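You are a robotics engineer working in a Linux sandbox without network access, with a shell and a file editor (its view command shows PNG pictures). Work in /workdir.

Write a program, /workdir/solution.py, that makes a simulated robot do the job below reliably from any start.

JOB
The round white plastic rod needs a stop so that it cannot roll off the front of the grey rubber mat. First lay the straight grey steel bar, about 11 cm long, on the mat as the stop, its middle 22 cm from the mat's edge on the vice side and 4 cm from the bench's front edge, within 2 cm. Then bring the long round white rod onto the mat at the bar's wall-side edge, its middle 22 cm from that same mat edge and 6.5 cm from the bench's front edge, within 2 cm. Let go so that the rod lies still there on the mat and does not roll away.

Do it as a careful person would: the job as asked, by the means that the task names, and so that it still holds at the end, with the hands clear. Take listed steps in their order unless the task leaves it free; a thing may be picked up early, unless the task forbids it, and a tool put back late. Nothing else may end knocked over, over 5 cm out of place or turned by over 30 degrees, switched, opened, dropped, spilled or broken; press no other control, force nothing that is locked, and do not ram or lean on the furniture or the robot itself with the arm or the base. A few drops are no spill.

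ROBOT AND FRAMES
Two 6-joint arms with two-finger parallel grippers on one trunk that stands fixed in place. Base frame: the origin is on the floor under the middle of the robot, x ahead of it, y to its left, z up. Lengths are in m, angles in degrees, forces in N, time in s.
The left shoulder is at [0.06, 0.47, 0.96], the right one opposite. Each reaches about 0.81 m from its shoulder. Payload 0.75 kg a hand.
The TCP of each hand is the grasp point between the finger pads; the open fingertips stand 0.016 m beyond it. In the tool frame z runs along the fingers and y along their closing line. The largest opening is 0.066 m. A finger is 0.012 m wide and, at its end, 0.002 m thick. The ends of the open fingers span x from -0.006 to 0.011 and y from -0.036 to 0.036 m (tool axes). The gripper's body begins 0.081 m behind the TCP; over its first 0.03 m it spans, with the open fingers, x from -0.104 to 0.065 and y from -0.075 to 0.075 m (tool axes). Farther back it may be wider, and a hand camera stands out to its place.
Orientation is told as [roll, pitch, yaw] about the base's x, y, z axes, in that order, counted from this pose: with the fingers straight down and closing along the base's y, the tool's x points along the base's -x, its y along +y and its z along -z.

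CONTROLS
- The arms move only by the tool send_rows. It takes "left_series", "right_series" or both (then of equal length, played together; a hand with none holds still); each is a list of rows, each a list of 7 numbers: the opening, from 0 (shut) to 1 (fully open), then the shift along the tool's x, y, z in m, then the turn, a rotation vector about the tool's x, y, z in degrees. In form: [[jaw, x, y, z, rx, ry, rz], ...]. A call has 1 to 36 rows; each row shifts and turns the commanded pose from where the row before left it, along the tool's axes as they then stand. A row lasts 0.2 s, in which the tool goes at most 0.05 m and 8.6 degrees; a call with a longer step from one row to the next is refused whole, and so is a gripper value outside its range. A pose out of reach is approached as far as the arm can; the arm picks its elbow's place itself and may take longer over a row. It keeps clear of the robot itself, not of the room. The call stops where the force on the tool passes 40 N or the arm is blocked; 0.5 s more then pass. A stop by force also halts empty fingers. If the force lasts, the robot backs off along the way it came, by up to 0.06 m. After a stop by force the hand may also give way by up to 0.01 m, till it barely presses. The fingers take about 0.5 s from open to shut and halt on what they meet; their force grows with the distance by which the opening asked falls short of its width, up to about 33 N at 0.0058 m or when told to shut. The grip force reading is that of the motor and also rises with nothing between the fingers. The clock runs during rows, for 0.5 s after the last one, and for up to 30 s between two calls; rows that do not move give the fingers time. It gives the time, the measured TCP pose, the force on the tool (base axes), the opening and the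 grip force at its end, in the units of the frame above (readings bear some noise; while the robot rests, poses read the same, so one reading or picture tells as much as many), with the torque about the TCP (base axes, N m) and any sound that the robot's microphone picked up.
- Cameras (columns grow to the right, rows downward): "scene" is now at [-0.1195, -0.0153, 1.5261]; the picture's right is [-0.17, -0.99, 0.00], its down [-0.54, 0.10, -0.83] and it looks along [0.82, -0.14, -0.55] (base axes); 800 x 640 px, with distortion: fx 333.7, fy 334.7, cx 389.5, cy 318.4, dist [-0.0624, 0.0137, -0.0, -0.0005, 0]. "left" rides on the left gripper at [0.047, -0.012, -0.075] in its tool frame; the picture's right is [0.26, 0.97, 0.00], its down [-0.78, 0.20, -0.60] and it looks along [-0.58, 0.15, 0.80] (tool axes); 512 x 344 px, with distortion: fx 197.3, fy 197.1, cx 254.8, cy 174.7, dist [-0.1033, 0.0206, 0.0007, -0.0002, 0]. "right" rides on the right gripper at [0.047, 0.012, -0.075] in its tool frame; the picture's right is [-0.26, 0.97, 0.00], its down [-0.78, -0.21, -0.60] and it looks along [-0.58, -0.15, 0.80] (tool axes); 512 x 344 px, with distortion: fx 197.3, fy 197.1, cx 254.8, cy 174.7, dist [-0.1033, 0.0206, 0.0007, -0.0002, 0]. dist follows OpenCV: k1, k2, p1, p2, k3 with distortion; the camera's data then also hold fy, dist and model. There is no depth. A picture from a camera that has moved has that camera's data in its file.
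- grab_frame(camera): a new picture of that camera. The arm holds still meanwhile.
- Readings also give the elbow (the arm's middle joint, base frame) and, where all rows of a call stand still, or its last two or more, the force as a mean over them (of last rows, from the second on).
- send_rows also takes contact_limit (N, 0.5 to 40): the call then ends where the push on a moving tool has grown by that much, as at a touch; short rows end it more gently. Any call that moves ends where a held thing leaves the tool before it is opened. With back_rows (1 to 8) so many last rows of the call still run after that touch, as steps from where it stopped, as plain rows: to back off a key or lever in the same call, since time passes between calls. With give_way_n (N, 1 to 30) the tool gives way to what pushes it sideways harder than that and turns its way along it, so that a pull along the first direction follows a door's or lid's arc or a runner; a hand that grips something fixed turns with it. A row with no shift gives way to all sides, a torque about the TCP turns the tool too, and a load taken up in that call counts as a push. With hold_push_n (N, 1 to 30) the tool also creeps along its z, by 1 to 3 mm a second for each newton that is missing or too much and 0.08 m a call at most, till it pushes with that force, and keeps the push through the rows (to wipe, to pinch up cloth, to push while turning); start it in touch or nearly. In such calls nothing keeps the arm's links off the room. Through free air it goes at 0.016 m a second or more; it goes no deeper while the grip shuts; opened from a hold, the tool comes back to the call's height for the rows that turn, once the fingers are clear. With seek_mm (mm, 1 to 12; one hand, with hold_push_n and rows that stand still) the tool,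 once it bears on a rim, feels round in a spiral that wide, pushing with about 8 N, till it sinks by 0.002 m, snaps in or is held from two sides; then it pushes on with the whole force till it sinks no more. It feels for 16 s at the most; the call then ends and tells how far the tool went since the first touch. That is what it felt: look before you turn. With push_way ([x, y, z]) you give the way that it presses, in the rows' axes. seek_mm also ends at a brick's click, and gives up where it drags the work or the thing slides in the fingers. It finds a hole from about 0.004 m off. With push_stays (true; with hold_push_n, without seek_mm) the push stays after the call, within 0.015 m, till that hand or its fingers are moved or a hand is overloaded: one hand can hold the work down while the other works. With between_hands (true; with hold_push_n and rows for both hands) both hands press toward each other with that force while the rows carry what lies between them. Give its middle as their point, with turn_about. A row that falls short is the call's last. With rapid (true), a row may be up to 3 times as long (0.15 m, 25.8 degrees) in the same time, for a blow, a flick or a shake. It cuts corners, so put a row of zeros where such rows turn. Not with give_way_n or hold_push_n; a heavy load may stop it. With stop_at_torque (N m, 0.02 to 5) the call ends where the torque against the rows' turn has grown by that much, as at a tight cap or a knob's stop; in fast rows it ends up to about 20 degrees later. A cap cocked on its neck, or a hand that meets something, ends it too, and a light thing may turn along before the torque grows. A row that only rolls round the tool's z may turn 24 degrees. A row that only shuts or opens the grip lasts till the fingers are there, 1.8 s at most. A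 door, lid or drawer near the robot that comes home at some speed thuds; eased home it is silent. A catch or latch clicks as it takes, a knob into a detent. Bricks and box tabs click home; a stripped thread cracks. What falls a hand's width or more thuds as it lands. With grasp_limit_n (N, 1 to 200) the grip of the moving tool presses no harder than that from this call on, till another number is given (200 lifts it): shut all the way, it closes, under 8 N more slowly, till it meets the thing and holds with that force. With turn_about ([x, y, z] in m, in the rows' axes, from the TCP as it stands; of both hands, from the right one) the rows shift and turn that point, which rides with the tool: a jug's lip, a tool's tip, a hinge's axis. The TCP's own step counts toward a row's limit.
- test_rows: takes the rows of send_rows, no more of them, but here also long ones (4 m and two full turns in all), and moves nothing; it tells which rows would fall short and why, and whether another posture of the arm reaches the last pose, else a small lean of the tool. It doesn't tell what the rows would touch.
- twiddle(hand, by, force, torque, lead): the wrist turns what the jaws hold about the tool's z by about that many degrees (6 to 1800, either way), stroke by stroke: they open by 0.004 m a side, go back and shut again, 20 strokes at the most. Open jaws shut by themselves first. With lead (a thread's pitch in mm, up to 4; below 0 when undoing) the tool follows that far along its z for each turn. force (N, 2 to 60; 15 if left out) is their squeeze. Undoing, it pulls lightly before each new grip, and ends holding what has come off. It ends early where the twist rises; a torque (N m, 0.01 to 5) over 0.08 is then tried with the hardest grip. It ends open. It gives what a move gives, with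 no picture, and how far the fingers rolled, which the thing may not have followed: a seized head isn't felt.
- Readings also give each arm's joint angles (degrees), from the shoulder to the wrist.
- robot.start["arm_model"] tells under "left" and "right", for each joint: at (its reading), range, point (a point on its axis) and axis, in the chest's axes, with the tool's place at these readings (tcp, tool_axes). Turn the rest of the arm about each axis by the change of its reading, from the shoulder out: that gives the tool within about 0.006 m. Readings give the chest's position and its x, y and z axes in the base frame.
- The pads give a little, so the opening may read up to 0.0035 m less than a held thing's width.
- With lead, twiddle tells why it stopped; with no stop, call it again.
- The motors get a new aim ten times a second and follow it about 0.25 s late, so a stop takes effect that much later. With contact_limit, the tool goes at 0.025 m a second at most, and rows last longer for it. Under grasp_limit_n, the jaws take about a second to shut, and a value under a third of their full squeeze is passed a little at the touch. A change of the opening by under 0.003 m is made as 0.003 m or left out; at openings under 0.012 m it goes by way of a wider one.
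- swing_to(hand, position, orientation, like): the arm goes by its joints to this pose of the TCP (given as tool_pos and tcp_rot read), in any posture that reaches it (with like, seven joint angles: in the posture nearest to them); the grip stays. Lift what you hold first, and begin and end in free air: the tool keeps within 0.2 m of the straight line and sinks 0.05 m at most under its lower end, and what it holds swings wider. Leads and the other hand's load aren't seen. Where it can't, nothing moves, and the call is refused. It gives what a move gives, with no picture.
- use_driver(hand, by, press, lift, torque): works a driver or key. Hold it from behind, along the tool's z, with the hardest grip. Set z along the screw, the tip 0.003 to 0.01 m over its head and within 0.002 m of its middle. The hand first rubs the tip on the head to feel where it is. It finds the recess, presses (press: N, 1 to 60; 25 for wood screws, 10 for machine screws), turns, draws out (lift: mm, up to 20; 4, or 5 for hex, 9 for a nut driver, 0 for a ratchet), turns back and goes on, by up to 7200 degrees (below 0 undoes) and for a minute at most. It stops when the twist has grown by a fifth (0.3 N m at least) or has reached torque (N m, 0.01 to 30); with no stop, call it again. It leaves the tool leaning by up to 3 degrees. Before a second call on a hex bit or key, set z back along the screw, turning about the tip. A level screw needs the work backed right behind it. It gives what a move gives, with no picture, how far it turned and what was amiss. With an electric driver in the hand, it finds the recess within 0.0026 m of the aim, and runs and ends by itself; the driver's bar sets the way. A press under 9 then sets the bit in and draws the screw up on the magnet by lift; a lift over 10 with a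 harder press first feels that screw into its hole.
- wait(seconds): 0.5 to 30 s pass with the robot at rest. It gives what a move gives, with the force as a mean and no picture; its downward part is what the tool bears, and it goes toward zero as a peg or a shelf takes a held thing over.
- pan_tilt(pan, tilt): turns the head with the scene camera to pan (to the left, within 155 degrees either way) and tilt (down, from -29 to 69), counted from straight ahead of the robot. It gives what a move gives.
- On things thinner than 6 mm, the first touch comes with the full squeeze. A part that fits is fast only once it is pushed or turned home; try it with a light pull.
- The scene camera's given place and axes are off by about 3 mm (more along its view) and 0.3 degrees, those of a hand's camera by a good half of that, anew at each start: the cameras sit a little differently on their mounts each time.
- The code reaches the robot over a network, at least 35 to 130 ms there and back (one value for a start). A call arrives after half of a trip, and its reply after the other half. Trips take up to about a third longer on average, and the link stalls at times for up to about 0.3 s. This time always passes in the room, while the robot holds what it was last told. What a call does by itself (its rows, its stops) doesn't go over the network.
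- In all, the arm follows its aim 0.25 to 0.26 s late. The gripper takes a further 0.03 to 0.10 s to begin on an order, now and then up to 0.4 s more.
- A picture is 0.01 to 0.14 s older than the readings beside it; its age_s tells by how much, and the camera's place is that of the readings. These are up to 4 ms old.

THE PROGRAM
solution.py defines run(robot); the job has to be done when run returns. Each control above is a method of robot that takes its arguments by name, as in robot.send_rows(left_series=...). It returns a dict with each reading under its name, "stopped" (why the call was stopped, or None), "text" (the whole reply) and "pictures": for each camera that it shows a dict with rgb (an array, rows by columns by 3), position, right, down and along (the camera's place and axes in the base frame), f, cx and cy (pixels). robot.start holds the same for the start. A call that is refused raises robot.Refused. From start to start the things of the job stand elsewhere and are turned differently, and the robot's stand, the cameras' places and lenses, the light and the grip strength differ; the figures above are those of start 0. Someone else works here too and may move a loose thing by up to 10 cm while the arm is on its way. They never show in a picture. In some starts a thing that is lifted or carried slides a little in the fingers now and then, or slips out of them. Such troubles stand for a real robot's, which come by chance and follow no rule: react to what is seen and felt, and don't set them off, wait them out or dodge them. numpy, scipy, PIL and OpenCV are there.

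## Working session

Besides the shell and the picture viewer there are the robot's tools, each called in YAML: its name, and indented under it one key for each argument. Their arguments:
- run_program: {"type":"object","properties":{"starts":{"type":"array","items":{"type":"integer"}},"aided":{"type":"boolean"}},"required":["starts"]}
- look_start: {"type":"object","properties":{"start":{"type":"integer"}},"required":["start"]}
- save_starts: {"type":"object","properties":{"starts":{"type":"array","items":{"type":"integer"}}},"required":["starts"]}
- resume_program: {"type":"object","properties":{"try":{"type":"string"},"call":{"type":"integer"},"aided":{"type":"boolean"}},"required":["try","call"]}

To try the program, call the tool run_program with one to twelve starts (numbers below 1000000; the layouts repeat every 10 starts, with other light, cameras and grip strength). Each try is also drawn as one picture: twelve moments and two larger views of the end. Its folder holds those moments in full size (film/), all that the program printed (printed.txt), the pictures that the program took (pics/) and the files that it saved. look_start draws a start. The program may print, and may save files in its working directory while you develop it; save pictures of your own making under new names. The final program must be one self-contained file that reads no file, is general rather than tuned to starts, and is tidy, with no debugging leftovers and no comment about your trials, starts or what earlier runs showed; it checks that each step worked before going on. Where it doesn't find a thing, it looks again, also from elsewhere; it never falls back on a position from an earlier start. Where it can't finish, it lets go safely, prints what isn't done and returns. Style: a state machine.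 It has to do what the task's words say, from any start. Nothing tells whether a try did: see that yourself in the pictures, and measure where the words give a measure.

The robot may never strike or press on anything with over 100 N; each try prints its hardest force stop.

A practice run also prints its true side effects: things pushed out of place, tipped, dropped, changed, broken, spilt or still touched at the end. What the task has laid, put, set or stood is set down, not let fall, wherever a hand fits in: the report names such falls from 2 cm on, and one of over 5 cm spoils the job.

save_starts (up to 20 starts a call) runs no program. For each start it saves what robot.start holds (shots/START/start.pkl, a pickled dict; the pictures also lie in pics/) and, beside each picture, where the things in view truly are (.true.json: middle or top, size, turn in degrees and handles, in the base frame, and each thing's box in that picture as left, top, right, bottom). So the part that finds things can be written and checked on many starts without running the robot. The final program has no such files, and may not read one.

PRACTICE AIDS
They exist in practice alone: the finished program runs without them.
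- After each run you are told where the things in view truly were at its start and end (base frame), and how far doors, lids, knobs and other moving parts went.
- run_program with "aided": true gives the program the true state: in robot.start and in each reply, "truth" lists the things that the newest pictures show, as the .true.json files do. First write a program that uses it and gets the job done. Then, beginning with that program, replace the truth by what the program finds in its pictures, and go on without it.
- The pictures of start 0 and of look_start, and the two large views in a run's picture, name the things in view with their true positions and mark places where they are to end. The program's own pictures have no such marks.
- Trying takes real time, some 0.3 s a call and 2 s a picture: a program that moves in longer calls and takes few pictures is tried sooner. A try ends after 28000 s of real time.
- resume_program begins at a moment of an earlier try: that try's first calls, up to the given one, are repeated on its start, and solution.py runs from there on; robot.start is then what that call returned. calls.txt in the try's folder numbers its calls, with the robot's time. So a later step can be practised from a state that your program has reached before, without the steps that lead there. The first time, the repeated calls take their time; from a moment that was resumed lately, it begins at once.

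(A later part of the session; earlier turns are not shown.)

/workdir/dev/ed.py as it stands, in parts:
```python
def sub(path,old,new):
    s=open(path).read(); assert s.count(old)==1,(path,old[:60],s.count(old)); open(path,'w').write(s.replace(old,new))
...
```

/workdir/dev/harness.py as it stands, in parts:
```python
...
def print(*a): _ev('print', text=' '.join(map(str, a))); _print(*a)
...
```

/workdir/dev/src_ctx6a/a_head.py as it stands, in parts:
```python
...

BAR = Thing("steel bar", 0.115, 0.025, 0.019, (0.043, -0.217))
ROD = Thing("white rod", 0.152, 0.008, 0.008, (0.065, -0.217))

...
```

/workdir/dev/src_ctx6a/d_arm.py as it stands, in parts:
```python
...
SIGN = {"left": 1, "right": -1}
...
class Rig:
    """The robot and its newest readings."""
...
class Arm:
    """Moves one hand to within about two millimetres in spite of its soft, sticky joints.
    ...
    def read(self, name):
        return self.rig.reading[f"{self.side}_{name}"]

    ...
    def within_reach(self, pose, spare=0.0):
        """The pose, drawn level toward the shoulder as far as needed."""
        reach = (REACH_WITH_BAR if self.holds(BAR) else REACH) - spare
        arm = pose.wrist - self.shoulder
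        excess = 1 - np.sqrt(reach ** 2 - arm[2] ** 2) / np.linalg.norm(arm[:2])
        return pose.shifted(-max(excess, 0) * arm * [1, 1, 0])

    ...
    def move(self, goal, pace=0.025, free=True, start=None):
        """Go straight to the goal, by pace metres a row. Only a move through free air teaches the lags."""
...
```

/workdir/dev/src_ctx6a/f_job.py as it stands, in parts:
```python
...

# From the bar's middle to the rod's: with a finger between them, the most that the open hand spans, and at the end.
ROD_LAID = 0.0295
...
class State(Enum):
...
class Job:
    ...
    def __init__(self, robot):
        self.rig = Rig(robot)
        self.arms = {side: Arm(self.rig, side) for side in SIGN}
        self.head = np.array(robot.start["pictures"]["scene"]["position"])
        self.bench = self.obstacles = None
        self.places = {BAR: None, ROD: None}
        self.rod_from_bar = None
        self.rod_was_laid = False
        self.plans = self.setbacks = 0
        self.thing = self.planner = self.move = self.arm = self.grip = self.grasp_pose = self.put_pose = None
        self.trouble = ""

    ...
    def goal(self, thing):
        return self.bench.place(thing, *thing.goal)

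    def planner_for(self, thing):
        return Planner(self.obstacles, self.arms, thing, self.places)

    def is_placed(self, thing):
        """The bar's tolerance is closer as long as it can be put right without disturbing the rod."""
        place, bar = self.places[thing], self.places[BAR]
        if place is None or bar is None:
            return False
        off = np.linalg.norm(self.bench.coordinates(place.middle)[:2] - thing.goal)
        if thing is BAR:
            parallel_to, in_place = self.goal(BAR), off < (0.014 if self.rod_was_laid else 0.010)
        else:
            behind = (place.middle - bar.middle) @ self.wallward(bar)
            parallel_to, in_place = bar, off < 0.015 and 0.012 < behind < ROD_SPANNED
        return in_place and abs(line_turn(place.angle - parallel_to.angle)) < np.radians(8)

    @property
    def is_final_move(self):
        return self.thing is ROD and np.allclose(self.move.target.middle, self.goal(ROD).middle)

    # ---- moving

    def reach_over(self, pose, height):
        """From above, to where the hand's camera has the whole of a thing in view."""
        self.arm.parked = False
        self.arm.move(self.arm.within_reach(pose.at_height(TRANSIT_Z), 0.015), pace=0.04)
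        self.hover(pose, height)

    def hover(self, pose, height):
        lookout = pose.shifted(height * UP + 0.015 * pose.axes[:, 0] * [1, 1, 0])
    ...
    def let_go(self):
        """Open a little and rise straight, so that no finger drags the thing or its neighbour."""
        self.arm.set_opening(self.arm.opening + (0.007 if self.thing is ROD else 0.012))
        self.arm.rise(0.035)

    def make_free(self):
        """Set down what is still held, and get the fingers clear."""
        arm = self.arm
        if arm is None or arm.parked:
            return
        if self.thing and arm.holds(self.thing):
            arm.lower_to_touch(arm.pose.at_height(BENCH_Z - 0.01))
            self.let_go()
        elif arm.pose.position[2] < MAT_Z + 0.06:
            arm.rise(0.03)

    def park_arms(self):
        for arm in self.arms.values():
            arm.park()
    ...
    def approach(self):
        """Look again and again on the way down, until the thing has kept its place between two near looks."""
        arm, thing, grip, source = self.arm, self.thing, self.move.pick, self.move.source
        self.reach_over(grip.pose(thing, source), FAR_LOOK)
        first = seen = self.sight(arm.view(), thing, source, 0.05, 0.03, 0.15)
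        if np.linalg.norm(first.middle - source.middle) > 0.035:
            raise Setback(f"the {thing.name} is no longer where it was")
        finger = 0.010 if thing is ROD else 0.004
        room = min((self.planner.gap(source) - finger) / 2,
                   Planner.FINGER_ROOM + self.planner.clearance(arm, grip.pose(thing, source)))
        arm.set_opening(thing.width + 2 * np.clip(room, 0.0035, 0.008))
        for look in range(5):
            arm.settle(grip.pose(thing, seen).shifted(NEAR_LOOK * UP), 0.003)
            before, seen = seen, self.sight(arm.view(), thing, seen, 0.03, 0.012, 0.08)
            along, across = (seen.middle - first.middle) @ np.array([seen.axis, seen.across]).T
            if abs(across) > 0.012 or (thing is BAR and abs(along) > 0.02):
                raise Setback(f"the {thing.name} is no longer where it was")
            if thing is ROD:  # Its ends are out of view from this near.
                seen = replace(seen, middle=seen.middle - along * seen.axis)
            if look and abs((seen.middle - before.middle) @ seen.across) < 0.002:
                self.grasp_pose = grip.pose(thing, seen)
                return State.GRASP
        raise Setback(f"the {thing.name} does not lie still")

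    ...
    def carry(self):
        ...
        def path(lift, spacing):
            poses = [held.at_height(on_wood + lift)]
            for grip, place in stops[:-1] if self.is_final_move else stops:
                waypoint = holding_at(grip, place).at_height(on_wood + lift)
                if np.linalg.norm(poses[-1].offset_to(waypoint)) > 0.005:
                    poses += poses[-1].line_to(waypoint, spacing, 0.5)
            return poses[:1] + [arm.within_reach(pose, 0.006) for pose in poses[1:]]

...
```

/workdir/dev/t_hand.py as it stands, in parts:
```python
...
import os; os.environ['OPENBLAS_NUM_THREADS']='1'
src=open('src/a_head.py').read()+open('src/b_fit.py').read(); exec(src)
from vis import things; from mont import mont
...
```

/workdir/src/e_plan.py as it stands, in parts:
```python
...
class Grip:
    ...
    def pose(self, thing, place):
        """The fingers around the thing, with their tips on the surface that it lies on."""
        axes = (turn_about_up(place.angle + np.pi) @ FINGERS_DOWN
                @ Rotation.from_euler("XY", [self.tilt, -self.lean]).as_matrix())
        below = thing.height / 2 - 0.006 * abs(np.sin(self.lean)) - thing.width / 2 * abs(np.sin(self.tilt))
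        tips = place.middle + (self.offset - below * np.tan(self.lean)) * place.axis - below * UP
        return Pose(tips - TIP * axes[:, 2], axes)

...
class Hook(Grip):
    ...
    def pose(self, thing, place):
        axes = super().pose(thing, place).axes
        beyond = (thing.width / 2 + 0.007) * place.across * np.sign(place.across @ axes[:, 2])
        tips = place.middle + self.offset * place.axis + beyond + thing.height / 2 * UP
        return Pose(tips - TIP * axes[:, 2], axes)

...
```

```bash
cd /workdir && cat > dev/t_span.py <<'EOF'
import sys,pickle,glob; sys.path.insert(0,'dev')
exec(''.join(open(f'src/{n}.py').read() for n in('a_head','b_fit','c_scene','d_arm')))
class R: pass
rows=[]
for f in sorted(glob.glob('runs/01[2-9]*/log.pkl')+glob.glob('runs/02*/log.pkl')):
    L=pickle.load(open(f,'rb')); r=R(); r.start=L[0][2]
    if 'arm_model' not in r.start: continue
    rig=Rig(r); arms={h:Arm(rig,h) for h in SIGN}; prev=L[0][2]
    for i,(n,k,o) in enumerate(L):
        if n=='send_rows':
            s='left' if 'left_series' in k else 'right'; a=arms[s]
            rig.reading=prev; s0=np.linalg.norm(a.pose.wrist-a.shoulder); rig.reading=o; s1=np.linalg.norm(a.pose.wrist-a.shoulder)
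            if 0.02<a.opening<.028 and k[s+'_series'][-1][0]==0 and max(s0,s1)>.552: rows.append((round(max(s0,s1),4),f[5:-8],i,s,'STOP' if o['stopped'] else '',np.round(o[s+'_contact_force']).tolist()))
        if 'left_tool_pos' in o: prev=o
for r in sorted(rows)[::-1][:30]: print(*r)
print(len(rows))
EOF
python dev/t_span.py
```

```text
0.5723 013_start26 45 left  [24.0, -28.0, -3.0]
0.5723 013_start26 44 left  [-14.0, 16.0, -4.0]
0.5715 016_start39 89 left  [6.0, -2.0, 2.0]
0.5715 016_start39 88 left  [-23.0, 23.0, -6.0]
0.5704 018_start49 70 right  [-8.0, -8.0, -8.0]
0.5704 018_start49 69 right  [14.0, 12.0, -2.0]
0.5704 018_start49 68 right STOP [1.0, 2.0, -2.0]
0.5704 018_start49 67 right  [11.0, 12.0, -16.0]
0.5701 016_start39 90 left  [9.0, -3.0, 4.0]
0.5701 013_start28 42 left STOP [-6.0, 5.0, -3.0]
0.5701 013_start28 41 left  [-22.0, 22.0, -8.0]
0.5698 018_start49 103 right STOP [6.0, 5.0, 1.0]
0.5698 018_start49 102 right  [7.0, 6.0, -15.0]
0.5698 016_start39 87 left  [-23.0, 23.0, -8.0]
0.5697 016_start39 93 left  [-15.0, 16.0, -6.0]
0.5695 016_start39 84 left  [25.0, -16.0, -6.0]
0.5695 016_start39 83 left  [6.0, -5.0, -14.0]
0.5694 018_start49 106 right  [-4.0, -2.0, -12.0]
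0.5693 016_start39 91 left  [11.0, -6.0, 4.0]
0.5692 018_start49 104 right  [-4.0, -3.0, -6.0]
0.5692 018_start49 72 right  [-2.0, -3.0, -12.0]
0.5691 018_start49 105 right  [12.0, 10.0, 0.0]
0.5691 016_start39 92 left  [0.0, 4.0, 2.0]
0.5689 018_start49 71 right  [12.0, 11.0, -1.0]
0.5686 016_start39 82 left  [16.0, -12.0, 5.0]
0.5686 013_start26 47 left  [22.0, -29.0, -4.0]
0.5678 018_start49 172 right  [22.0, 18.0, -6.0]
0.5678 018_start49 171 right  [8.0, 6.0, -11.0]
0.5675 015_start39 235 left  [22.0, -15.0, -4.0]
0.5675 015_start39 234 left  [3.0, -4.0, -12.0]
245
```

```bash
cd /workdir && python - <<'EOF'
import sys,pickle,glob; sys.path.insert(0,'dev')
import numpy as np
np.set_printoptions(precision=1,suppress=True,linewidth=200)
A=[];B=[]
for f in sorted(glob.glob('runs/01[348]*/ev.pkl')):
    E=pickle.load(open(f,'rb')); want=False; first=None; last=None
    for e in E:
        if e['kind']=='plan': want='steel' in e['text'] and '-0.217' in e['text']
        if e['kind']=='print': want=False
        if e['kind']=='survey' and e['places']['steel bar'] is not None:
            c,s=np.cos(e['angle']),np.sin(e['angle']); M=np.array([[c,-s],[s,c]])
            p=((e['places']['steel bar'][0]-e['corner'])[:2]@M-[.043,-.217])*1e3
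            if want and first is None: first=p
            last=p
    if first is not None: A.append(first); B.append(last-first); print(f[5:-7],first,last-first)
A=np.array(A); print(np.median(A,0),np.sort(np.linalg.norm(A,axis=1)))
EOF
```

```text
013_start21 [ 2.1 -4.1] [-0.8  0. ]
013_start22 [-0.7 -1.3] [-0.2  1. ]
013_start23 [ 0.2 -0.6] [3.5 0.5]
013_start24 [1.7 1.1] [ 0.1 -0.1]
013_start25 [-0.9  0.2] [-0.8  1.3]
013_start26 [ 2.8 -3.9] [-0.5  1.1]
013_start27 [-1.9 -0.2] [1.5 0.7]
013_start28 [1.5 0.3] [-0.8 -0.6]
013_start29 [ 1.7 -1.3] [-0.3  0.3]
014_start30 [1.8 2.6] [1.3 0.2]
014_start31 [ 4.3 -3.5] [0.8 0.2]
014_start32 [-3.1  2. ] [ 0.  -0.4]
014_start33 [-2.4  0.4] [3.1 0.4]
014_start34 [ 2.1 -2.7] [ 0.8 -1.2]
014_start35 [-3.5 -2.8] [1.8 0.2]
014_start36 [-2. -2.] [-0.9  0.3]
014_start37 [-4.2  0.9] [-0.7 -0.4]
014_start38 [ 3.3 -3. ] [ 0.3 -0.1]
018_start40 [-4.4 -6.2] [-1.1  0.3]
018_start41 [ 3.4 -1.9] [1.2 0.5]
018_start42 [-2.   0.1] [ 3.7 -0.5]
018_start43 [3.  5.5] [2.  0.9]
018_start44 [-25.4   1.6] [0.1 2.3]
018_start45 [-1.9 -4.6] [-1.7  1.4]
018_start46 [ 1.5 -0.3] [-1.2  0.3]
018_start47 [-1.6  0.3] [1.7 0.6]
018_start48 [-5.6  3.5] [-3.1  0.9]
018_start49 [2.8 2.6] [0.5 0.1]
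[-0.3 -0.2] [ 0.6  1.   1.4  1.5  1.6  1.6  1.9  2.   2.   2.1  2.4  2.8  3.2  3.4  3.7  3.8  3.9  4.3  4.4  4.5  4.6  4.8  5.   5.5  6.2  6.6  7.6 25.5]
```

```bash
cd /workdir && python - <<'EOF'
import sys; sys.path.insert(0,'dev')
from ed import sub
f='src/f_job.py'
sub(f,'return poses[:1] + [arm.within_reach(pose, 0.006) for pose in poses[1:]]','return [arm.within_reach(pose, 0.006) for pose in poses]')
sub(f,'''        self.rod_was_laid = False
''','''        self.bar_tolerance = 0.003
''')
sub(f,'''        """The bar's tolerance is closer as long as it can be put right without disturbing the rod."""
        place, bar''','''        place, bar''')
sub(f,'''off < (0.014 if self.rod_was_laid else 0.010)''','''off < self.bar_tolerance''')
sub(f,'''        return self.thing is ROD and np.allclose(self.move.target.middle, self.goal(ROD).middle)
''','''        return self.thing is ROD and self.leads_to_goal
''')
sub(f,'''    @property
    def is_final_move(self):''','''    @property
    def leads_to_goal(self):
        return np.allclose(self.move.target.middle, self.goal(self.thing).middle)

    @property
    def is_final_move(self):''')
sub(f,'''        self.let_go()
        if not self.is_final_move:
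            return State.STOW
        self.rod_was_laid = True
        return State.SNUG
''','''        self.let_go()
        if self.leads_to_goal:
            self.bar_tolerance = min(self.bar_tolerance + 0.003, BAR_TOLERANCE)
        return State.SNUG if self.is_final_move else State.STOW
''')
EOF
grep -n "bar_tolerance\|rod_was_laid" src/f_job.py
```

```text
56:        self.bar_tolerance = 0.003
112:            parallel_to, in_place = self.goal(BAR), off < self.bar_tolerance
365:            self.bar_tolerance = min(self.bar_tolerance + 0.003, BAR_TOLERANCE)
```

```bash
cd /workdir && python - <<'EOF'
import sys; sys.path.insert(0,'dev')
from ed import sub
f='src/f_job.py'
sub(f,'''        if self.leads_to_goal:
            self.bar_tolerance = min(self.bar_tolerance + 0.003, BAR_TOLERANCE)
''','''        if self.thing is BAR and self.leads_to_goal:
            self.bar_tolerance = min(self.bar_tolerance + TOLERANCE_STEP, TOLERANCE)
''')
sub(f,'''        self.bar_tolerance = 0.003
''','''        self.bar_tolerance = TOLERANCE_STEP
''')
sub(f,'''off < 0.015 and 0.012 < behind''','''off < TOLERANCE and 0.012 < behind''')
sub(f,'''        self.rod_from_bar = None
        self.planner = self.planner_for(thing)
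''','''        if thing is ROD:
            self.bar_tolerance = TOLERANCE
        self.rod_from_bar = None
        self.planner = self.planner_for(thing)
''')
sub(f,'''# From the bar's middle to the rod's:''','''# How far from its goal a thing may be seen. As the rod's place follows from the bar's, the bar is allowed less
# until the rod's turn comes, though a step more each time that it is laid.
TOLERANCE = 0.015
TOLERANCE_STEP = 0.003

# From the bar's middle to the rod's:''')
sub('src/a_head.py','(0.043, -0.217)','(0.043, -0.216)')
sub('src/a_head.py','(0.065, -0.217)','(0.065, -0.215)')
EOF
python dev/build.py && cp -r src dev/src_ctx6b; python dev/t_surv.py runs/018_start44 runs/014_start37 | head -20
```

```text
1477 lines
start37 7 [101. 157.] 1.22 [ 33. 142.] 1.78
start37 9 [101. 156.] 1.23 [ 34. 141.] 1.75
start37 56 [  39. -216.] 1.44 [ 34. 142.] 1.75
start37 130 [  42. -216.] 1.25 [  66. -218.] 1.43
start37 132 [  38. -216.] 1.30 [  65. -218.] 1.59
start44 7 [125. 121.] 1.44 [ 36. 121.] 1.54
start44 9 [125. 121.] 1.43 [ 36. 119.] 1.55
start44 52 [  33. -124.] 1.06 [ 35. 119.] 1.55
start44 93 [  43. -216.] 1.09 [ 36. 119.] 1.55
start44 130 [  68. -217.] 1.06 [ 35. 119.] 1.55
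start44 168 [  43. -217.] 1.08 [ 35. 119.] 1.55
start44 176 [  43. -217.] 1.08 [ 36. 119.] 1.54
start44 184 [  43. -217.] 1.07 [ 36. 119.] 1.55
start44 192 [  43. -217.] 1.08 [ 35. 119.] 1.55
start44 200 [  43. -216.] 1.08 [ 36. 120.] 1.54
start44 208 [  43. -217.] 1.09 [ 36. 119.] 1.54
start44 216 [  43. -217.] 1.07 [ 36. 119.] 1.55
start44 224 [  43. -214.] 1.07 [ 36. 119.] 1.54
start44 232 [  43. -217.] 1.07 [ 36. 119.] 1.54
start44 240 [  43. -218.] 1.08 [ 36. 119.] 1.54Traceback (most recent call last):
  File "/workdir/dev/t_surv.py", line 12, in <module>
    print(f[-7:],i,*['None' if p is None else '%s %.2f'%((b.coordinates(p.middle)[:2]*1e3).round(),p.score) for p in(bar,rod)],flush=True)
    ~~~~~^^^^^^^^^^^^^^^^^^^^^^^^^^^^^^^^^^^^^^^^^^^^^^^^^^^^^^^^^^^^^^^^^^^^^^^^^^^^^^^^^^^^^^^^^^^^^^^^^^^^^^^^^^^^^^^^^^^^^^^^^^^^^^^^^
BrokenPipeError: [Errno 32] Broken pipe
Exception ignored on flushing sys.stdout:
BrokenPipeError: [Errno 32] Broken pipe
```

run_program:
  starts: [44,49,50,54,56,58,59]

```text
start 44: the program ran to its end; ended at 305 s after 203 calls; force stops 0; side effects: none; picture: runs/019_start44/film.png
truly, at the start (base frame, m): tarnished steel bar middle [0.526, 0.238, 0.889], turned -90.0 degrees; rubber bench mat top [0.475, -0.16, 0.888], turned -90.0 degrees; long white rod middle [0.433, 0.232, 0.884], turned -90.0 degrees; aluminium workpiece middle [0.38, 0.435, 1.023], turned -90.0 degrees; vice jaw middle [0.369, 0.437, 0.955], slid to -0.0004 (shut -0.036, open 0.07); air hose coupler middle [0.53, -0.097, 0.908], turned -12.0 degrees; throttle safety catch middle [0.543, -0.037, 0.948], turned to -0.0 degrees (shut 0.0, open 65.0); vice handle middle [0.274, 0.438, 0.933], turned to -39.4 degrees (shut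 0.0, open 360.0); coupler locking sleeve middle [0.534, -0.076, 0.908], slid to -0.0 (shut 0.0, open 0.005); throttle lever middle [0.551, 0.001, 0.942], turned to -0.0 degrees (shut 0.0, open 10.0); air die grinder middle [0.552, 0.006, 0.912], turned -12.0 degrees; fine buffing disc middle [0.585, 0.157, 0.909], turned -12.0 degrees; lamp power switch middle [0.379, 0.0, 0.767], turned to 14.0 degrees (shut -14.0, open 14.0); grinder spindle middle [0.581, 0.136, 0.909], turned to 0.0 degrees (shut 0.0, open 360.0); vice tommy bar middle [0.272, 0.48, 0.882], slid to -0.0 (shut 0.0, open 0.132); rag can lid middle [0.7, 0.339, 1.064], turned -90.0 degrees
truly, at the end (base frame, m): tarnished steel bar middle [0.442, -0.102, 0.897], turned -93.0 degrees; rubber bench mat top [0.475, -0.16, 0.888], turned -90.0 degrees; long white rod middle [0.465, -0.101, 0.892], turned -94.0 degrees; aluminium workpiece middle [0.38, 0.435, 1.023], turned -90.0 degrees; vice jaw middle [0.369, 0.437, 0.955], slid to -0.0004 (shut -0.036, open 0.07); vice handle middle [0.274, 0.438, 0.933], turned to -39.4 degrees (shut 0.0, open 360.0); vice tommy bar middle [0.272, 0.48, 0.882], slid to -0.0 (shut 0.0, open 0.132); rag can lid middle [0.7, 0.339, 1.064], turned -90.0 degrees
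truly, parts that move: vice jaw slides from -36 (shut) to 70 (open) mm: -0.4 at the start, -0.4 to -0.4 on the way, -0.4 at the end; throttle safety catch turns from 0 (shut) to 65 (open) degrees: -0 at the start, -0 to -0 on the way, -0 at the end; vice handle turns from 0 (shut) to 360 (open) degrees: -39.4 at the start, -39.4 to -39.4 on the way, -39.4 at the end; coupler locking sleeve slides from 0 (shut) to 5 (open) mm: -0 at the start, -0 to -0 on the way, -0 at the end; throttle lever turns from 0 (shut) to 10 (open) degrees: -0 at the start, -0 to -0 on the way, -0 at the end; lamp power switch turns from -14 (shut) to 14 (open) degrees: 14 at the start, 14 to 14 on the way, 14 at the end; grinder spindle turns from 0 (shut) to 360 (open) degrees: 0 at the start, 0 to 0 on the way, 0 at the end; vice tommy bar slides from 0 (shut) to 132 (open) mm: -0 at the start, -0 to -0 on the way, -0 at the end
Done: the bar lies on the mat as the stop, and the rod lies still at its wall side.

start 49: the program ran to its end; ended at 472 s after 320 calls; force stops 4, the hardest at 40 N; side effects: none; picture: runs/019_start49/film.png
truly, at the start (base frame, m): tarnished steel bar middle [0.528, 0.048, 0.889], turned -90.0 degrees; rubber bench mat top [0.475, -0.36, 0.888], turned -90.0 degrees; long white rod middle [0.447, 0.036, 0.884], turned -90.0 degrees; aluminium workpiece middle [0.38, 0.235, 1.023], turned -90.0 degrees; vice jaw middle [0.368, 0.237, 0.955], slid to -0.0004 (shut -0.036, open 0.07); vice handle middle [0.274, 0.238, 0.933], turned to -39.4 degrees (shut 0.0, open 360.0); vice tommy bar middle [0.271, 0.28, 0.882], slid to -0.0 (shut 0.0, open 0.132); fine buffing disc middle [0.585, -0.043, 0.909], turned -12.0 degrees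; rag can lid middle [0.7, 0.139, 1.064], turned -90.0 degrees; throttle safety catch middle [0.543, -0.237, 0.948], turned to -0.0 degrees (shut 0.0, open 65.0); grinder spindle middle [0.581, -0.064, 0.909], turned to 0.0 degrees (shut 0.0, open 360.0); throttle lever middle [0.551, -0.199, 0.942], turned to -0.0 degrees (shut 0.0, open 10.0); stainless rag can middle [0.7, 0.139, 0.971], turned -90.0 degrees; coupler locking sleeve middle [0.534, -0.276, 0.908], slid to -0.0 (shut 0.0, open 0.005); air hose coupler middle [0.53, -0.297, 0.908], turned -12.0 degrees; chalk jar lid middle [0.693, 0.271, 0.933], turned -90.0 degrees
truly, at the end (base frame, m): tarnished steel bar middle [0.444, -0.301, 0.897], turned -92.0 degrees; rubber bench mat top [0.475, -0.36, 0.888], turned -90.0 degrees; long white rod middle [0.465, -0.304, 0.892], turned -92.0 degrees; aluminium workpiece middle [0.38, 0.235, 1.023], turned -90.0 degrees; vice jaw middle [0.368, 0.237, 0.955], slid to -0.0004 (shut -0.036, open 0.07); vice handle middle [0.274, 0.238, 0.933], turned to -39.4 degrees (shut 0.0, open 360.0); vice tommy bar middle [0.271, 0.28, 0.882], slid to -0.0 (shut 0.0, open 0.132); air hose coupler middle [0.53, -0.297, 0.908], turned -12.0 degrees; coupler locking sleeve middle [0.534, -0.276, 0.908], slid to -0.0 (shut 0.0, open 0.005); throttle safety catch middle [0.543, -0.237, 0.948], turned to -0.0 degrees (shut 0.0, open 65.0); throttle lever middle [0.551, -0.199, 0.942], turned to -0.0 degrees (shut 0.0, open 10.0); rubber bench mat middle [0.63, -0.445, 0.884], turned -91.0 degrees
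truly, parts that move: vice jaw slides from -36 (shut) to 70 (open) mm: -0.4 at the start, -0.4 to -0.4 on the way, -0.4 at the end; vice handle turns from 0 (shut) to 360 (open) degrees: -39.4 at the start, -39.4 to -39.4 on the way, -39.4 at the end; vice tommy bar slides from 0 (shut) to 132 (open) mm: -0 at the start, -0 to -0 on the way, -0 at the end; throttle safety catch turns from 0 (shut) to 65 (open) degrees: -0 at the start, -0 to -0 on the way, -0 at the end; grinder spindle turns from 0 (shut) to 360 (open) degrees: 0 at the start, 0 to 0 on the way, 0 at the end; throttle lever turns from 0 (shut) to 10 (open) degrees: -0 at the start, -0 to -0 on the way, -0 at the end; coupler locking sleeve slides from 0 (shut) to 5 (open) mm: -0 at the start, -0 to -0 on the way, -0 at the end; lamp power switch turns from -14 (shut) to 14 (open) degrees: 14 at the start, 14 to 14 on the way, 14 at the end
CARRY: the right arm was stopped: stopped in row 4 (right hand): the force on the tool passed its limit at 40 N (the readings are from after the stop); the commanded pose is now the measured one
CARRY: the right arm was stopped: stopped in row 5 (right hand): the force on the tool passed its limit at 40 N (the readings are from after the stop); the commanded pose is now the measured one
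CARRY: the right arm was stopped: stopped in row 5 (right hand): the force on the tool passed its limit at 40 N (the readings are from after the stop); the commanded pose is now the measured one
CARRY: the right arm was stopped: stopped in row 5 (right hand): the force on the tool passed its limit at 40 N (the readings are from after the stop); the commanded pose is now the measured one
CARRY: the steel bar is not in the fingers
RECOVER: the right arm was stopped: stopped in row 1 (right hand): the held thing left the tool; the commanded pose is now the measured one
Done: the bar lies on the mat as the stop, and the rod lies still at its wall side.

start 50: the program ran to its end; ended at 274 s after 172 calls; force stops 0; side effects: none; picture: runs/019_start50/film.png
truly, at the start (base frame, m): tarnished steel bar middle [0.451, 0.075, 0.889], turned -90.0 degrees; rubber bench mat top [0.425, -0.31, 0.888], turned -90.0 degrees; long white rod middle [0.376, 0.1, 0.884], turned -90.0 degrees; air hose coupler middle [0.48, -0.247, 0.908], turned -12.0 degrees; coupler locking sleeve middle [0.484, -0.226, 0.908], slid to -0.0 (shut 0.0, open 0.005); throttle lever middle [0.501, -0.149, 0.942], turned to -0.0 degrees (shut 0.0, open 10.0); air die grinder middle [0.502, -0.143, 0.912], turned -12.0 degrees; rubber bench mat middle [0.581, -0.394, 0.884], turned -91.0 degrees; lamp power switch middle [0.329, -0.15, 0.767], turned to 14.0 degrees (shut -14.0, open 14.0); grinder spindle middle [0.531, -0.014, 0.909], turned to 0.0 degrees (shut 0.0, open 360.0); medium buffing disc middle [0.672, 0.715, 0.885], turned -90.0 degrees; wash bottle cap middle [0.726, -0.225, 1.067], turned -90.0 degrees; oil bottle nozzle cap middle [0.693, -0.112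, 1.03], turned -90.0 degrees; fine buffing disc middle [0.535, 0.007, 0.909], turned -12.0 degrees; wash bottle middle [0.726, -0.207, 0.969], turned -90.0 degrees; cutting oil bottle middle [0.693, -0.112, 0.953], turned -90.0 degrees
truly, at the end (base frame, m): tarnished steel bar middle [0.395, -0.255, 0.897], turned -87.0 degrees; rubber bench mat top [0.425, -0.31, 0.888], turned -90.0 degrees; long white rod middle [0.416, -0.257, 0.892], turned -86.0 degrees; aluminium workpiece middle [0.33, 0.285, 1.023], turned -90.0 degrees; vice jaw middle [0.318, 0.288, 0.955], slid to -0.0004 (shut -0.036, open 0.07); vice handle middle [0.224, 0.288, 0.933], turned to -39.4 degrees (shut 0.0, open 360.0); vice tommy bar middle [0.221, 0.33, 0.882], slid to -0.0 (shut 0.0, open 0.132); air hose coupler middle [0.48, -0.247, 0.908], turned -12.0 degrees; coupler locking sleeve middle [0.484, -0.226, 0.908], slid to -0.0 (shut 0.0, open 0.005); rubber bench mat middle [0.581, -0.394, 0.884], turned -91.0 degrees; throttle safety catch middle [0.493, -0.187, 0.948], turned to -0.0 degrees (shut 0.0, open 65.0); chalk jar lid middle [0.643, 0.321, 0.933], turned -90.0 degrees; throttle lever middle [0.501, -0.149, 0.942], turned to -0.0 degrees (shut 0.0, open 10.0)
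truly, parts that move: coupler locking sleeve slides from 0 (shut) to 5 (open) mm: -0 at the start, -0 to -0 on the way, -0 at the end; throttle lever turns from 0 (shut) to 10 (open) degrees: -0 at the start, -0 to -0 on the way, -0 at the end; lamp power switch turns from -14 (shut) to 14 (open) degrees: 14 at the start, 14 to 14 on the way, 14 at the end; grinder spindle turns from 0 (shut) to 360 (open) degrees: 0 at the start, 0 to 0 on the way, 0 at the end; vice jaw slides from -36 (shut) to 70 (open) mm: -0.4 at the start, -0.4 to -0.4 on the way, -0.4 at the end; vice handle turns from 0 (shut) to 360 (open) degrees: -39.4 at the start, -39.4 to -39.4 on the way, -39.4 at the end; vice tommy bar slides from 0 (shut) to 132 (open) mm: -0 at the start, -0 to -0 on the way, -0 at the end; throttle safety catch turns from 0 (shut) to 65 (open) degrees: -0 at the start, -0 to -0 on the way, -0 at the end
APPROACH: the hand's camera does not find the steel bar where it was
Done: the bar lies on the mat as the stop, and the rod lies still at its wall side.

start 54: the program ran to its end; ended at 397 s after 271 calls; force stops 0; side effects: none; picture: runs/019_start54/film.png
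truly, at the start (base frame, m): tarnished steel bar middle [0.526, 0.238, 0.889], turned -90.0 degrees; rubber bench mat top [0.475, -0.16, 0.888], turned -90.0 degrees; long white rod middle [0.433, 0.232, 0.884], turned -90.0 degrees; air hose coupler middle [0.53, -0.097, 0.908], turned -12.0 degrees; throttle safety catch middle [0.543, -0.037, 0.948], turned to -0.0 degrees (shut 0.0, open 65.0); coupler locking sleeve middle [0.534, -0.076, 0.908], slid to -0.0 (shut 0.0, open 0.005); throttle lever middle [0.551, 0.001, 0.942], turned to -0.0 degrees (shut 0.0, open 10.0); air die grinder middle [0.552, 0.007, 0.912], turned -12.0 degrees; lamp power switch middle [0.379, 0.0, 0.767], turned to 14.0 degrees (shut -14.0, open 14.0); aluminium workpiece middle [0.38, 0.435, 1.023], turned -90.0 degrees; vice tommy bar middle [0.271, 0.48, 0.882], slid to -0.0 (shut 0.0, open 0.132); vice handle middle [0.274, 0.438, 0.933], turned to -39.4 degrees (shut 0.0, open 360.0); vice jaw middle [0.368, 0.438, 0.955], slid to -0.0004 (shut -0.036, open 0.07); rubber bench mat middle [0.631, -0.244, 0.884], turned -91.0 degrees; grinder spindle middle [0.581, 0.136, 0.909], turned to 0.0 degrees (shut 0.0, open 360.0); fine buffing disc middle [0.585, 0.157, 0.909], turned -12.0 degrees
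truly, at the end (base frame, m): tarnished steel bar middle [0.447, -0.1, 0.897], turned -92.0 degrees; rubber bench mat top [0.475, -0.16, 0.888], turned -90.0 degrees; long white rod middle [0.47, -0.103, 0.892], turned -91.0 degrees; aluminium workpiece middle [0.38, 0.435, 1.023], turned -90.0 degrees; vice jaw middle [0.368, 0.438, 0.955], slid to -0.0004 (shut -0.036, open 0.07); vice handle middle [0.274, 0.438, 0.933], turned to -39.4 degrees (shut 0.0, open 360.0); vice tommy bar middle [0.271, 0.48, 0.882], slid to -0.0 (shut 0.0, open 0.132); rag can lid middle [0.7, 0.34, 1.064], turned -90.0 degrees
truly, parts that move: throttle safety catch turns from 0 (shut) to 65 (open) degrees: -0 at the start, -0 to -0 on the way, -0 at the end; coupler locking sleeve slides from 0 (shut) to 5 (open) mm: -0 at the start, -0 to -0 on the way, -0 at the end; throttle lever turns from 0 (shut) to 10 (open) degrees: -0 at the start, -0 to -0 on the way, -0 at the end; lamp power switch turns from -14 (shut) to 14 (open) degrees: 14 at the start, 14 to 14 on the way, 14 at the end; vice tommy bar slides from 0 (shut) to 132 (open) mm: -0 at the start, -0 to -0 on the way, -0 at the end; vice handle turns from 0 (shut) to 360 (open) degrees: -39.4 at the start, -39.4 to -39.4 on the way, -39.4 at the end; vice jaw slides from -36 (shut) to 70 (open) mm: -0.4 at the start, -0.4 to -0.4 on the way, -0.4 at the end; grinder spindle turns from 0 (shut) to 360 (open) degrees: 0 at the start, 0 to 0 on the way, 0 at the end
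APPROACH: the hand's camera does not find the steel bar where it was
CARRY: the left arm was stopped: stopped in row 7 (left hand): the held thing left the tool; the commanded pose is now the measured one
CARRY: the steel bar is not in the fingers
RECOVER: the right arm was stopped: stopped in row 1 (right hand): the held thing left the tool; the commanded pose is now the measured one
Done: the bar lies on the mat as the stop, and the rod lies still at its wall side.

start 56: the program ran to its end; ended at 303 s after 206 calls; force stops 0; side effects: none; picture: runs/019_start56/film.png
truly, at the start (base frame, m): tarnished steel bar middle [0.51, 0.093, 0.889], turned -90.0 degrees; rubber bench mat top [0.475, -0.26, 0.888], turned -90.0 degrees; long white rod middle [0.445, 0.113, 0.884], turned -90.0 degrees; throttle safety catch middle [0.543, -0.137, 0.948], turned to -0.0 degrees (shut 0.0, open 65.0); air hose coupler middle [0.53, -0.197, 0.908], turned -12.0 degrees; coupler locking sleeve middle [0.534, -0.176, 0.908], slid to -0.0 (shut 0.0, open 0.005); throttle lever middle [0.551, -0.099, 0.942], turned to -0.0 degrees (shut 0.0, open 10.0); air die grinder middle [0.552, -0.093, 0.912], turned -12.0 degrees; aluminium workpiece middle [0.38, 0.335, 1.023], turned -90.0 degrees; lamp power switch middle [0.379, -0.1, 0.767], turned to 14.0 degrees (shut -14.0, open 14.0); vice jaw middle [0.368, 0.338, 0.955], slid to -0.0004 (shut -0.036, open 0.07); vice tommy bar middle [0.271, 0.38, 0.882], slid to -0.0 (shut 0.0, open 0.132); vice handle middle [0.274, 0.338, 0.933], turned to -39.4 degrees (shut 0.0, open 360.0); grinder spindle middle [0.581, 0.036, 0.909], turned to 0.0 degrees (shut 0.0, open 360.0); medium buffing disc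 middle [0.722, 0.765, 0.885], turned -90.0 degrees; rubber bench mat middle [0.631, -0.344, 0.884], turned -91.0 degrees
truly, at the end (base frame, m): tarnished steel bar middle [0.443, -0.203, 0.897], turned -90.0 degrees; rubber bench mat top [0.475, -0.26, 0.888], turned -90.0 degrees; long white rod middle [0.467, -0.203, 0.892], turned -91.0 degrees; aluminium workpiece middle [0.38, 0.335, 1.023], turned -90.0 degrees; vice jaw middle [0.368, 0.338, 0.955], slid to -0.0004 (shut -0.036, open 0.07); vice handle middle [0.274, 0.338, 0.933], turned to -39.4 degrees (shut 0.0, open 360.0); vice tommy bar middle [0.271, 0.38, 0.882], slid to -0.0 (shut 0.0, open 0.132); air hose coupler middle [0.53, -0.197, 0.908], turned -12.0 degrees; rubber bench mat middle [0.631, -0.344, 0.884], turned -91.0 degrees
truly, parts that move: throttle safety catch turns from 0 (shut) to 65 (open) degrees: -0 at the start, -0 to -0 on the way, -0 at the end; coupler locking sleeve slides from 0 (shut) to 5 (open) mm: -0 at the start, -0 to -0 on the way, -0 at the end; throttle lever turns from 0 (shut) to 10 (open) degrees: -0 at the start, -0 to -0 on the way, -0 at the end; lamp power switch turns from -14 (shut) to 14 (open) degrees: 14 at the start, 14 to 14 on the way, 14 at the end; vice jaw slides from -36 (shut) to 70 (open) mm: -0.4 at the start, -0.4 to -0.4 on the way, -0.4 at the end; vice tommy bar slides from 0 (shut) to 132 (open) mm: -0 at the start, -0 to -0 on the way, -0 at the end; vice handle turns from 0 (shut) to 360 (open) degrees: -39.4 at the start, -39.4 to -39.4 on the way, -39.4 at the end; grinder spindle turns from 0 (shut) to 360 (open) degrees: 0 at the start, 0 to 0 on the way, 0 at the end
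Done: the bar lies on the mat as the stop, and the rod lies still at its wall side.

start 58: the program ran to its end; ended at 535 s after 331 calls; force stops 0; side effects: none; picture: runs/019_start58/film.png
truly, at the start (base frame, m): tarnished steel bar middle [0.45, 0.152, 0.889], turned -90.0 degrees; rubber bench mat top [0.475, -0.26, 0.888], turned -90.0 degrees; long white rod middle [0.42, 0.109, 0.884], turned -90.0 degrees; throttle safety catch middle [0.543, -0.137, 0.948], turned to -0.0 degrees (shut 0.0, open 65.0); air hose coupler middle [0.53, -0.197, 0.908], turned -12.0 degrees; coupler locking sleeve middle [0.534, -0.176, 0.908], slid to -0.0 (shut 0.0, open 0.005); throttle lever middle [0.551, -0.099, 0.942], turned to -0.0 degrees (shut 0.0, open 10.0); air die grinder middle [0.552, -0.093, 0.912], turned -12.0 degrees; aluminium workpiece middle [0.38, 0.335, 1.023], turned -90.0 degrees; lamp power switch middle [0.379, -0.1, 0.767], turned to 14.0 degrees (shut -14.0, open 14.0); vice handle middle [0.274, 0.338, 0.933], turned to -39.4 degrees (shut 0.0, open 360.0); vice jaw middle [0.368, 0.338, 0.955], slid to -0.0004 (shut -0.036, open 0.07); grinder spindle middle [0.581, 0.036, 0.909], turned to 0.0 degrees (shut 0.0, open 360.0); fine buffing disc middle [0.585, 0.057, 0.909], turned -12.0 degrees; vice tommy bar middle [0.271, 0.38, 0.882], slid to -0.0 (shut 0.0, open 0.132); rubber bench mat middle [0.631, -0.344, 0.884], turned -91.0 degrees
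truly, at the end (base frame, m): tarnished steel bar middle [0.443, -0.2, 0.897], turned -90.0 degrees; rubber bench mat top [0.475, -0.26, 0.888], turned -90.0 degrees; long white rod middle [0.466, -0.205, 0.892], turned -91.0 degrees; aluminium workpiece middle [0.38, 0.335, 1.023], turned -90.0 degrees; vice jaw middle [0.368, 0.338, 0.955], slid to -0.0004 (shut -0.036, open 0.07); vice handle middle [0.274, 0.338, 0.933], turned to -39.4 degrees (shut 0.0, open 360.0); vice tommy bar middle [0.271, 0.38, 0.882], slid to -0.0 (shut 0.0, open 0.132); air hose coupler middle [0.53, -0.197, 0.908], turned -12.0 degrees
truly, parts that move: throttle safety catch turns from 0 (shut) to 65 (open) degrees: -0 at the start, -0 to -0 on the way, -0 at the end; coupler locking sleeve slides from 0 (shut) to 5 (open) mm: -0 at the start, -0 to -0 on the way, -0 at the end; throttle lever turns from 0 (shut) to 10 (open) degrees: -0 at the start, -0 to -0 on the way, -0 at the end; lamp power switch turns from -14 (shut) to 14 (open) degrees: 14 at the start, 14 to 14 on the way, 14 at the end; vice handle turns from 0 (shut) to 360 (open) degrees: -39.4 at the start, -39.4 to -39.4 on the way, -39.4 at the end; vice jaw slides from -36 (shut) to 70 (open) mm: -0.4 at the start, -0.4 to -0.4 on the way, -0.4 at the end; grinder spindle turns from 0 (shut) to 360 (open) degrees: 0 at the start, 0 to 0 on the way, 0 at the end; vice tommy bar slides from 0 (shut) to 132 (open) mm: -0 at the start, -0 to -0 on the way, -0 at the end
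CARRY: the left arm was stopped: stopped in row 7 (left hand): the held thing left the tool; the commanded pose is now the measured one
CARRY: the left arm was stopped: stopped in row 5 (left hand): the held thing left the tool; the commanded pose is now the measured one
CARRY: the right arm was stopped: stopped in row 6 (right hand): the held thing left the tool; the commanded pose is now the measured one
Done: the bar lies on the mat as the stop, and the rod lies still at its wall side.

start 59: the program ran to its end; ended at 267 s after 176 calls; force stops 0; side effects: none; picture: runs/019_start59/film.png
truly, at the start (base frame, m): tarnished steel bar middle [0.528, 0.048, 0.889], turned -90.0 degrees; rubber bench mat top [0.475, -0.36, 0.888], turned -90.0 degrees; long white rod middle [0.447, 0.036, 0.884], turned -90.0 degrees; throttle safety catch middle [0.543, -0.237, 0.948], turned to -0.0 degrees (shut 0.0, open 65.0); throttle lever middle [0.551, -0.199, 0.942], turned to -0.0 degrees (shut 0.0, open 10.0); air hose coupler middle [0.53, -0.297, 0.908], turned -12.0 degrees; coupler locking sleeve middle [0.534, -0.276, 0.908], slid to -0.0 (shut 0.0, open 0.005); air die grinder middle [0.552, -0.194, 0.912], turned -12.0 degrees; lamp power switch middle [0.379, -0.2, 0.767], turned to 14.0 degrees (shut -14.0, open 14.0); grinder spindle middle [0.581, -0.064, 0.909], turned to 0.0 degrees (shut 0.0, open 360.0); fine buffing disc middle [0.585, -0.043, 0.909], turned -12.0 degrees; medium buffing disc middle [0.722, 0.665, 0.885], turned -90.0 degrees; aluminium workpiece middle [0.38, 0.235, 1.023], turned -90.0 degrees; vice jaw middle [0.368, 0.237, 0.955], slid to -0.0004 (shut -0.036, open 0.07); vice tommy bar middle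 [0.271, 0.28, 0.882], slid to -0.0 (shut 0.0, open 0.132); rubber bench mat middle [0.63, -0.445, 0.884], turned -91.0 degrees
truly, at the end (base frame, m): tarnished steel bar middle [0.446, -0.301, 0.897], turned -90.0 degrees; rubber bench mat top [0.475, -0.36, 0.888], turned -90.0 degrees; long white rod middle [0.47, -0.301, 0.892], turned -91.0 degrees; aluminium workpiece middle [0.38, 0.235, 1.023], turned -90.0 degrees; vice jaw middle [0.368, 0.237, 0.955], slid to -0.0004 (shut -0.036, open 0.07); vice handle middle [0.274, 0.238, 0.933], turned to -39.4 degrees (shut 0.0, open 360.0); vice tommy bar middle [0.271, 0.28, 0.882], slid to -0.0 (shut 0.0, open 0.132); air hose coupler middle [0.53, -0.297, 0.908], turned -12.0 degrees; coupler locking sleeve middle [0.534, -0.276, 0.908], slid to -0.0 (shut 0.0, open 0.005); throttle safety catch middle [0.543, -0.237, 0.948], turned to -0.0 degrees (shut 0.0, open 65.0); throttle lever middle [0.551, -0.199, 0.942], turned to -0.0 degrees (shut 0.0, open 10.0); rubber bench mat middle [0.63, -0.445, 0.884], turned -91.0 degrees
truly, parts that move: throttle safety catch turns from 0 (shut) to 65 (open) degrees: -0 at the start, -0 to -0 on the way, -0 at the end; throttle lever turns from 0 (shut) to 10 (open) degrees: -0 at the start, -0 to -0 on the way, -0 at the end; coupler locking sleeve slides from 0 (shut) to 5 (open) mm: -0 at the start, -0 to -0 on the way, -0 at the end; lamp power switch turns from -14 (shut) to 14 (open) degrees: 14 at the start, 14 to 14 on the way, 14 at the end; grinder spindle turns from 0 (shut) to 360 (open) degrees: 0 at the start, 0 to 0 on the way, 0 at the end; vice jaw slides from -36 (shut) to 70 (open) mm: -0.4 at the start, -0.4 to -0.4 on the way, -0.4 at the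 end; vice tommy bar slides from 0 (shut) to 132 (open) mm: -0 at the start, -0 to -0 on the way, -0 at the end; vice handle turns from 0 (shut) to 360 (open) degrees: -39.4 at the start, -39.4 to -39.4 on the way, -39.4 at the end
Done: the bar lies on the mat as the stop, and the rod lies still at its wall side.
```

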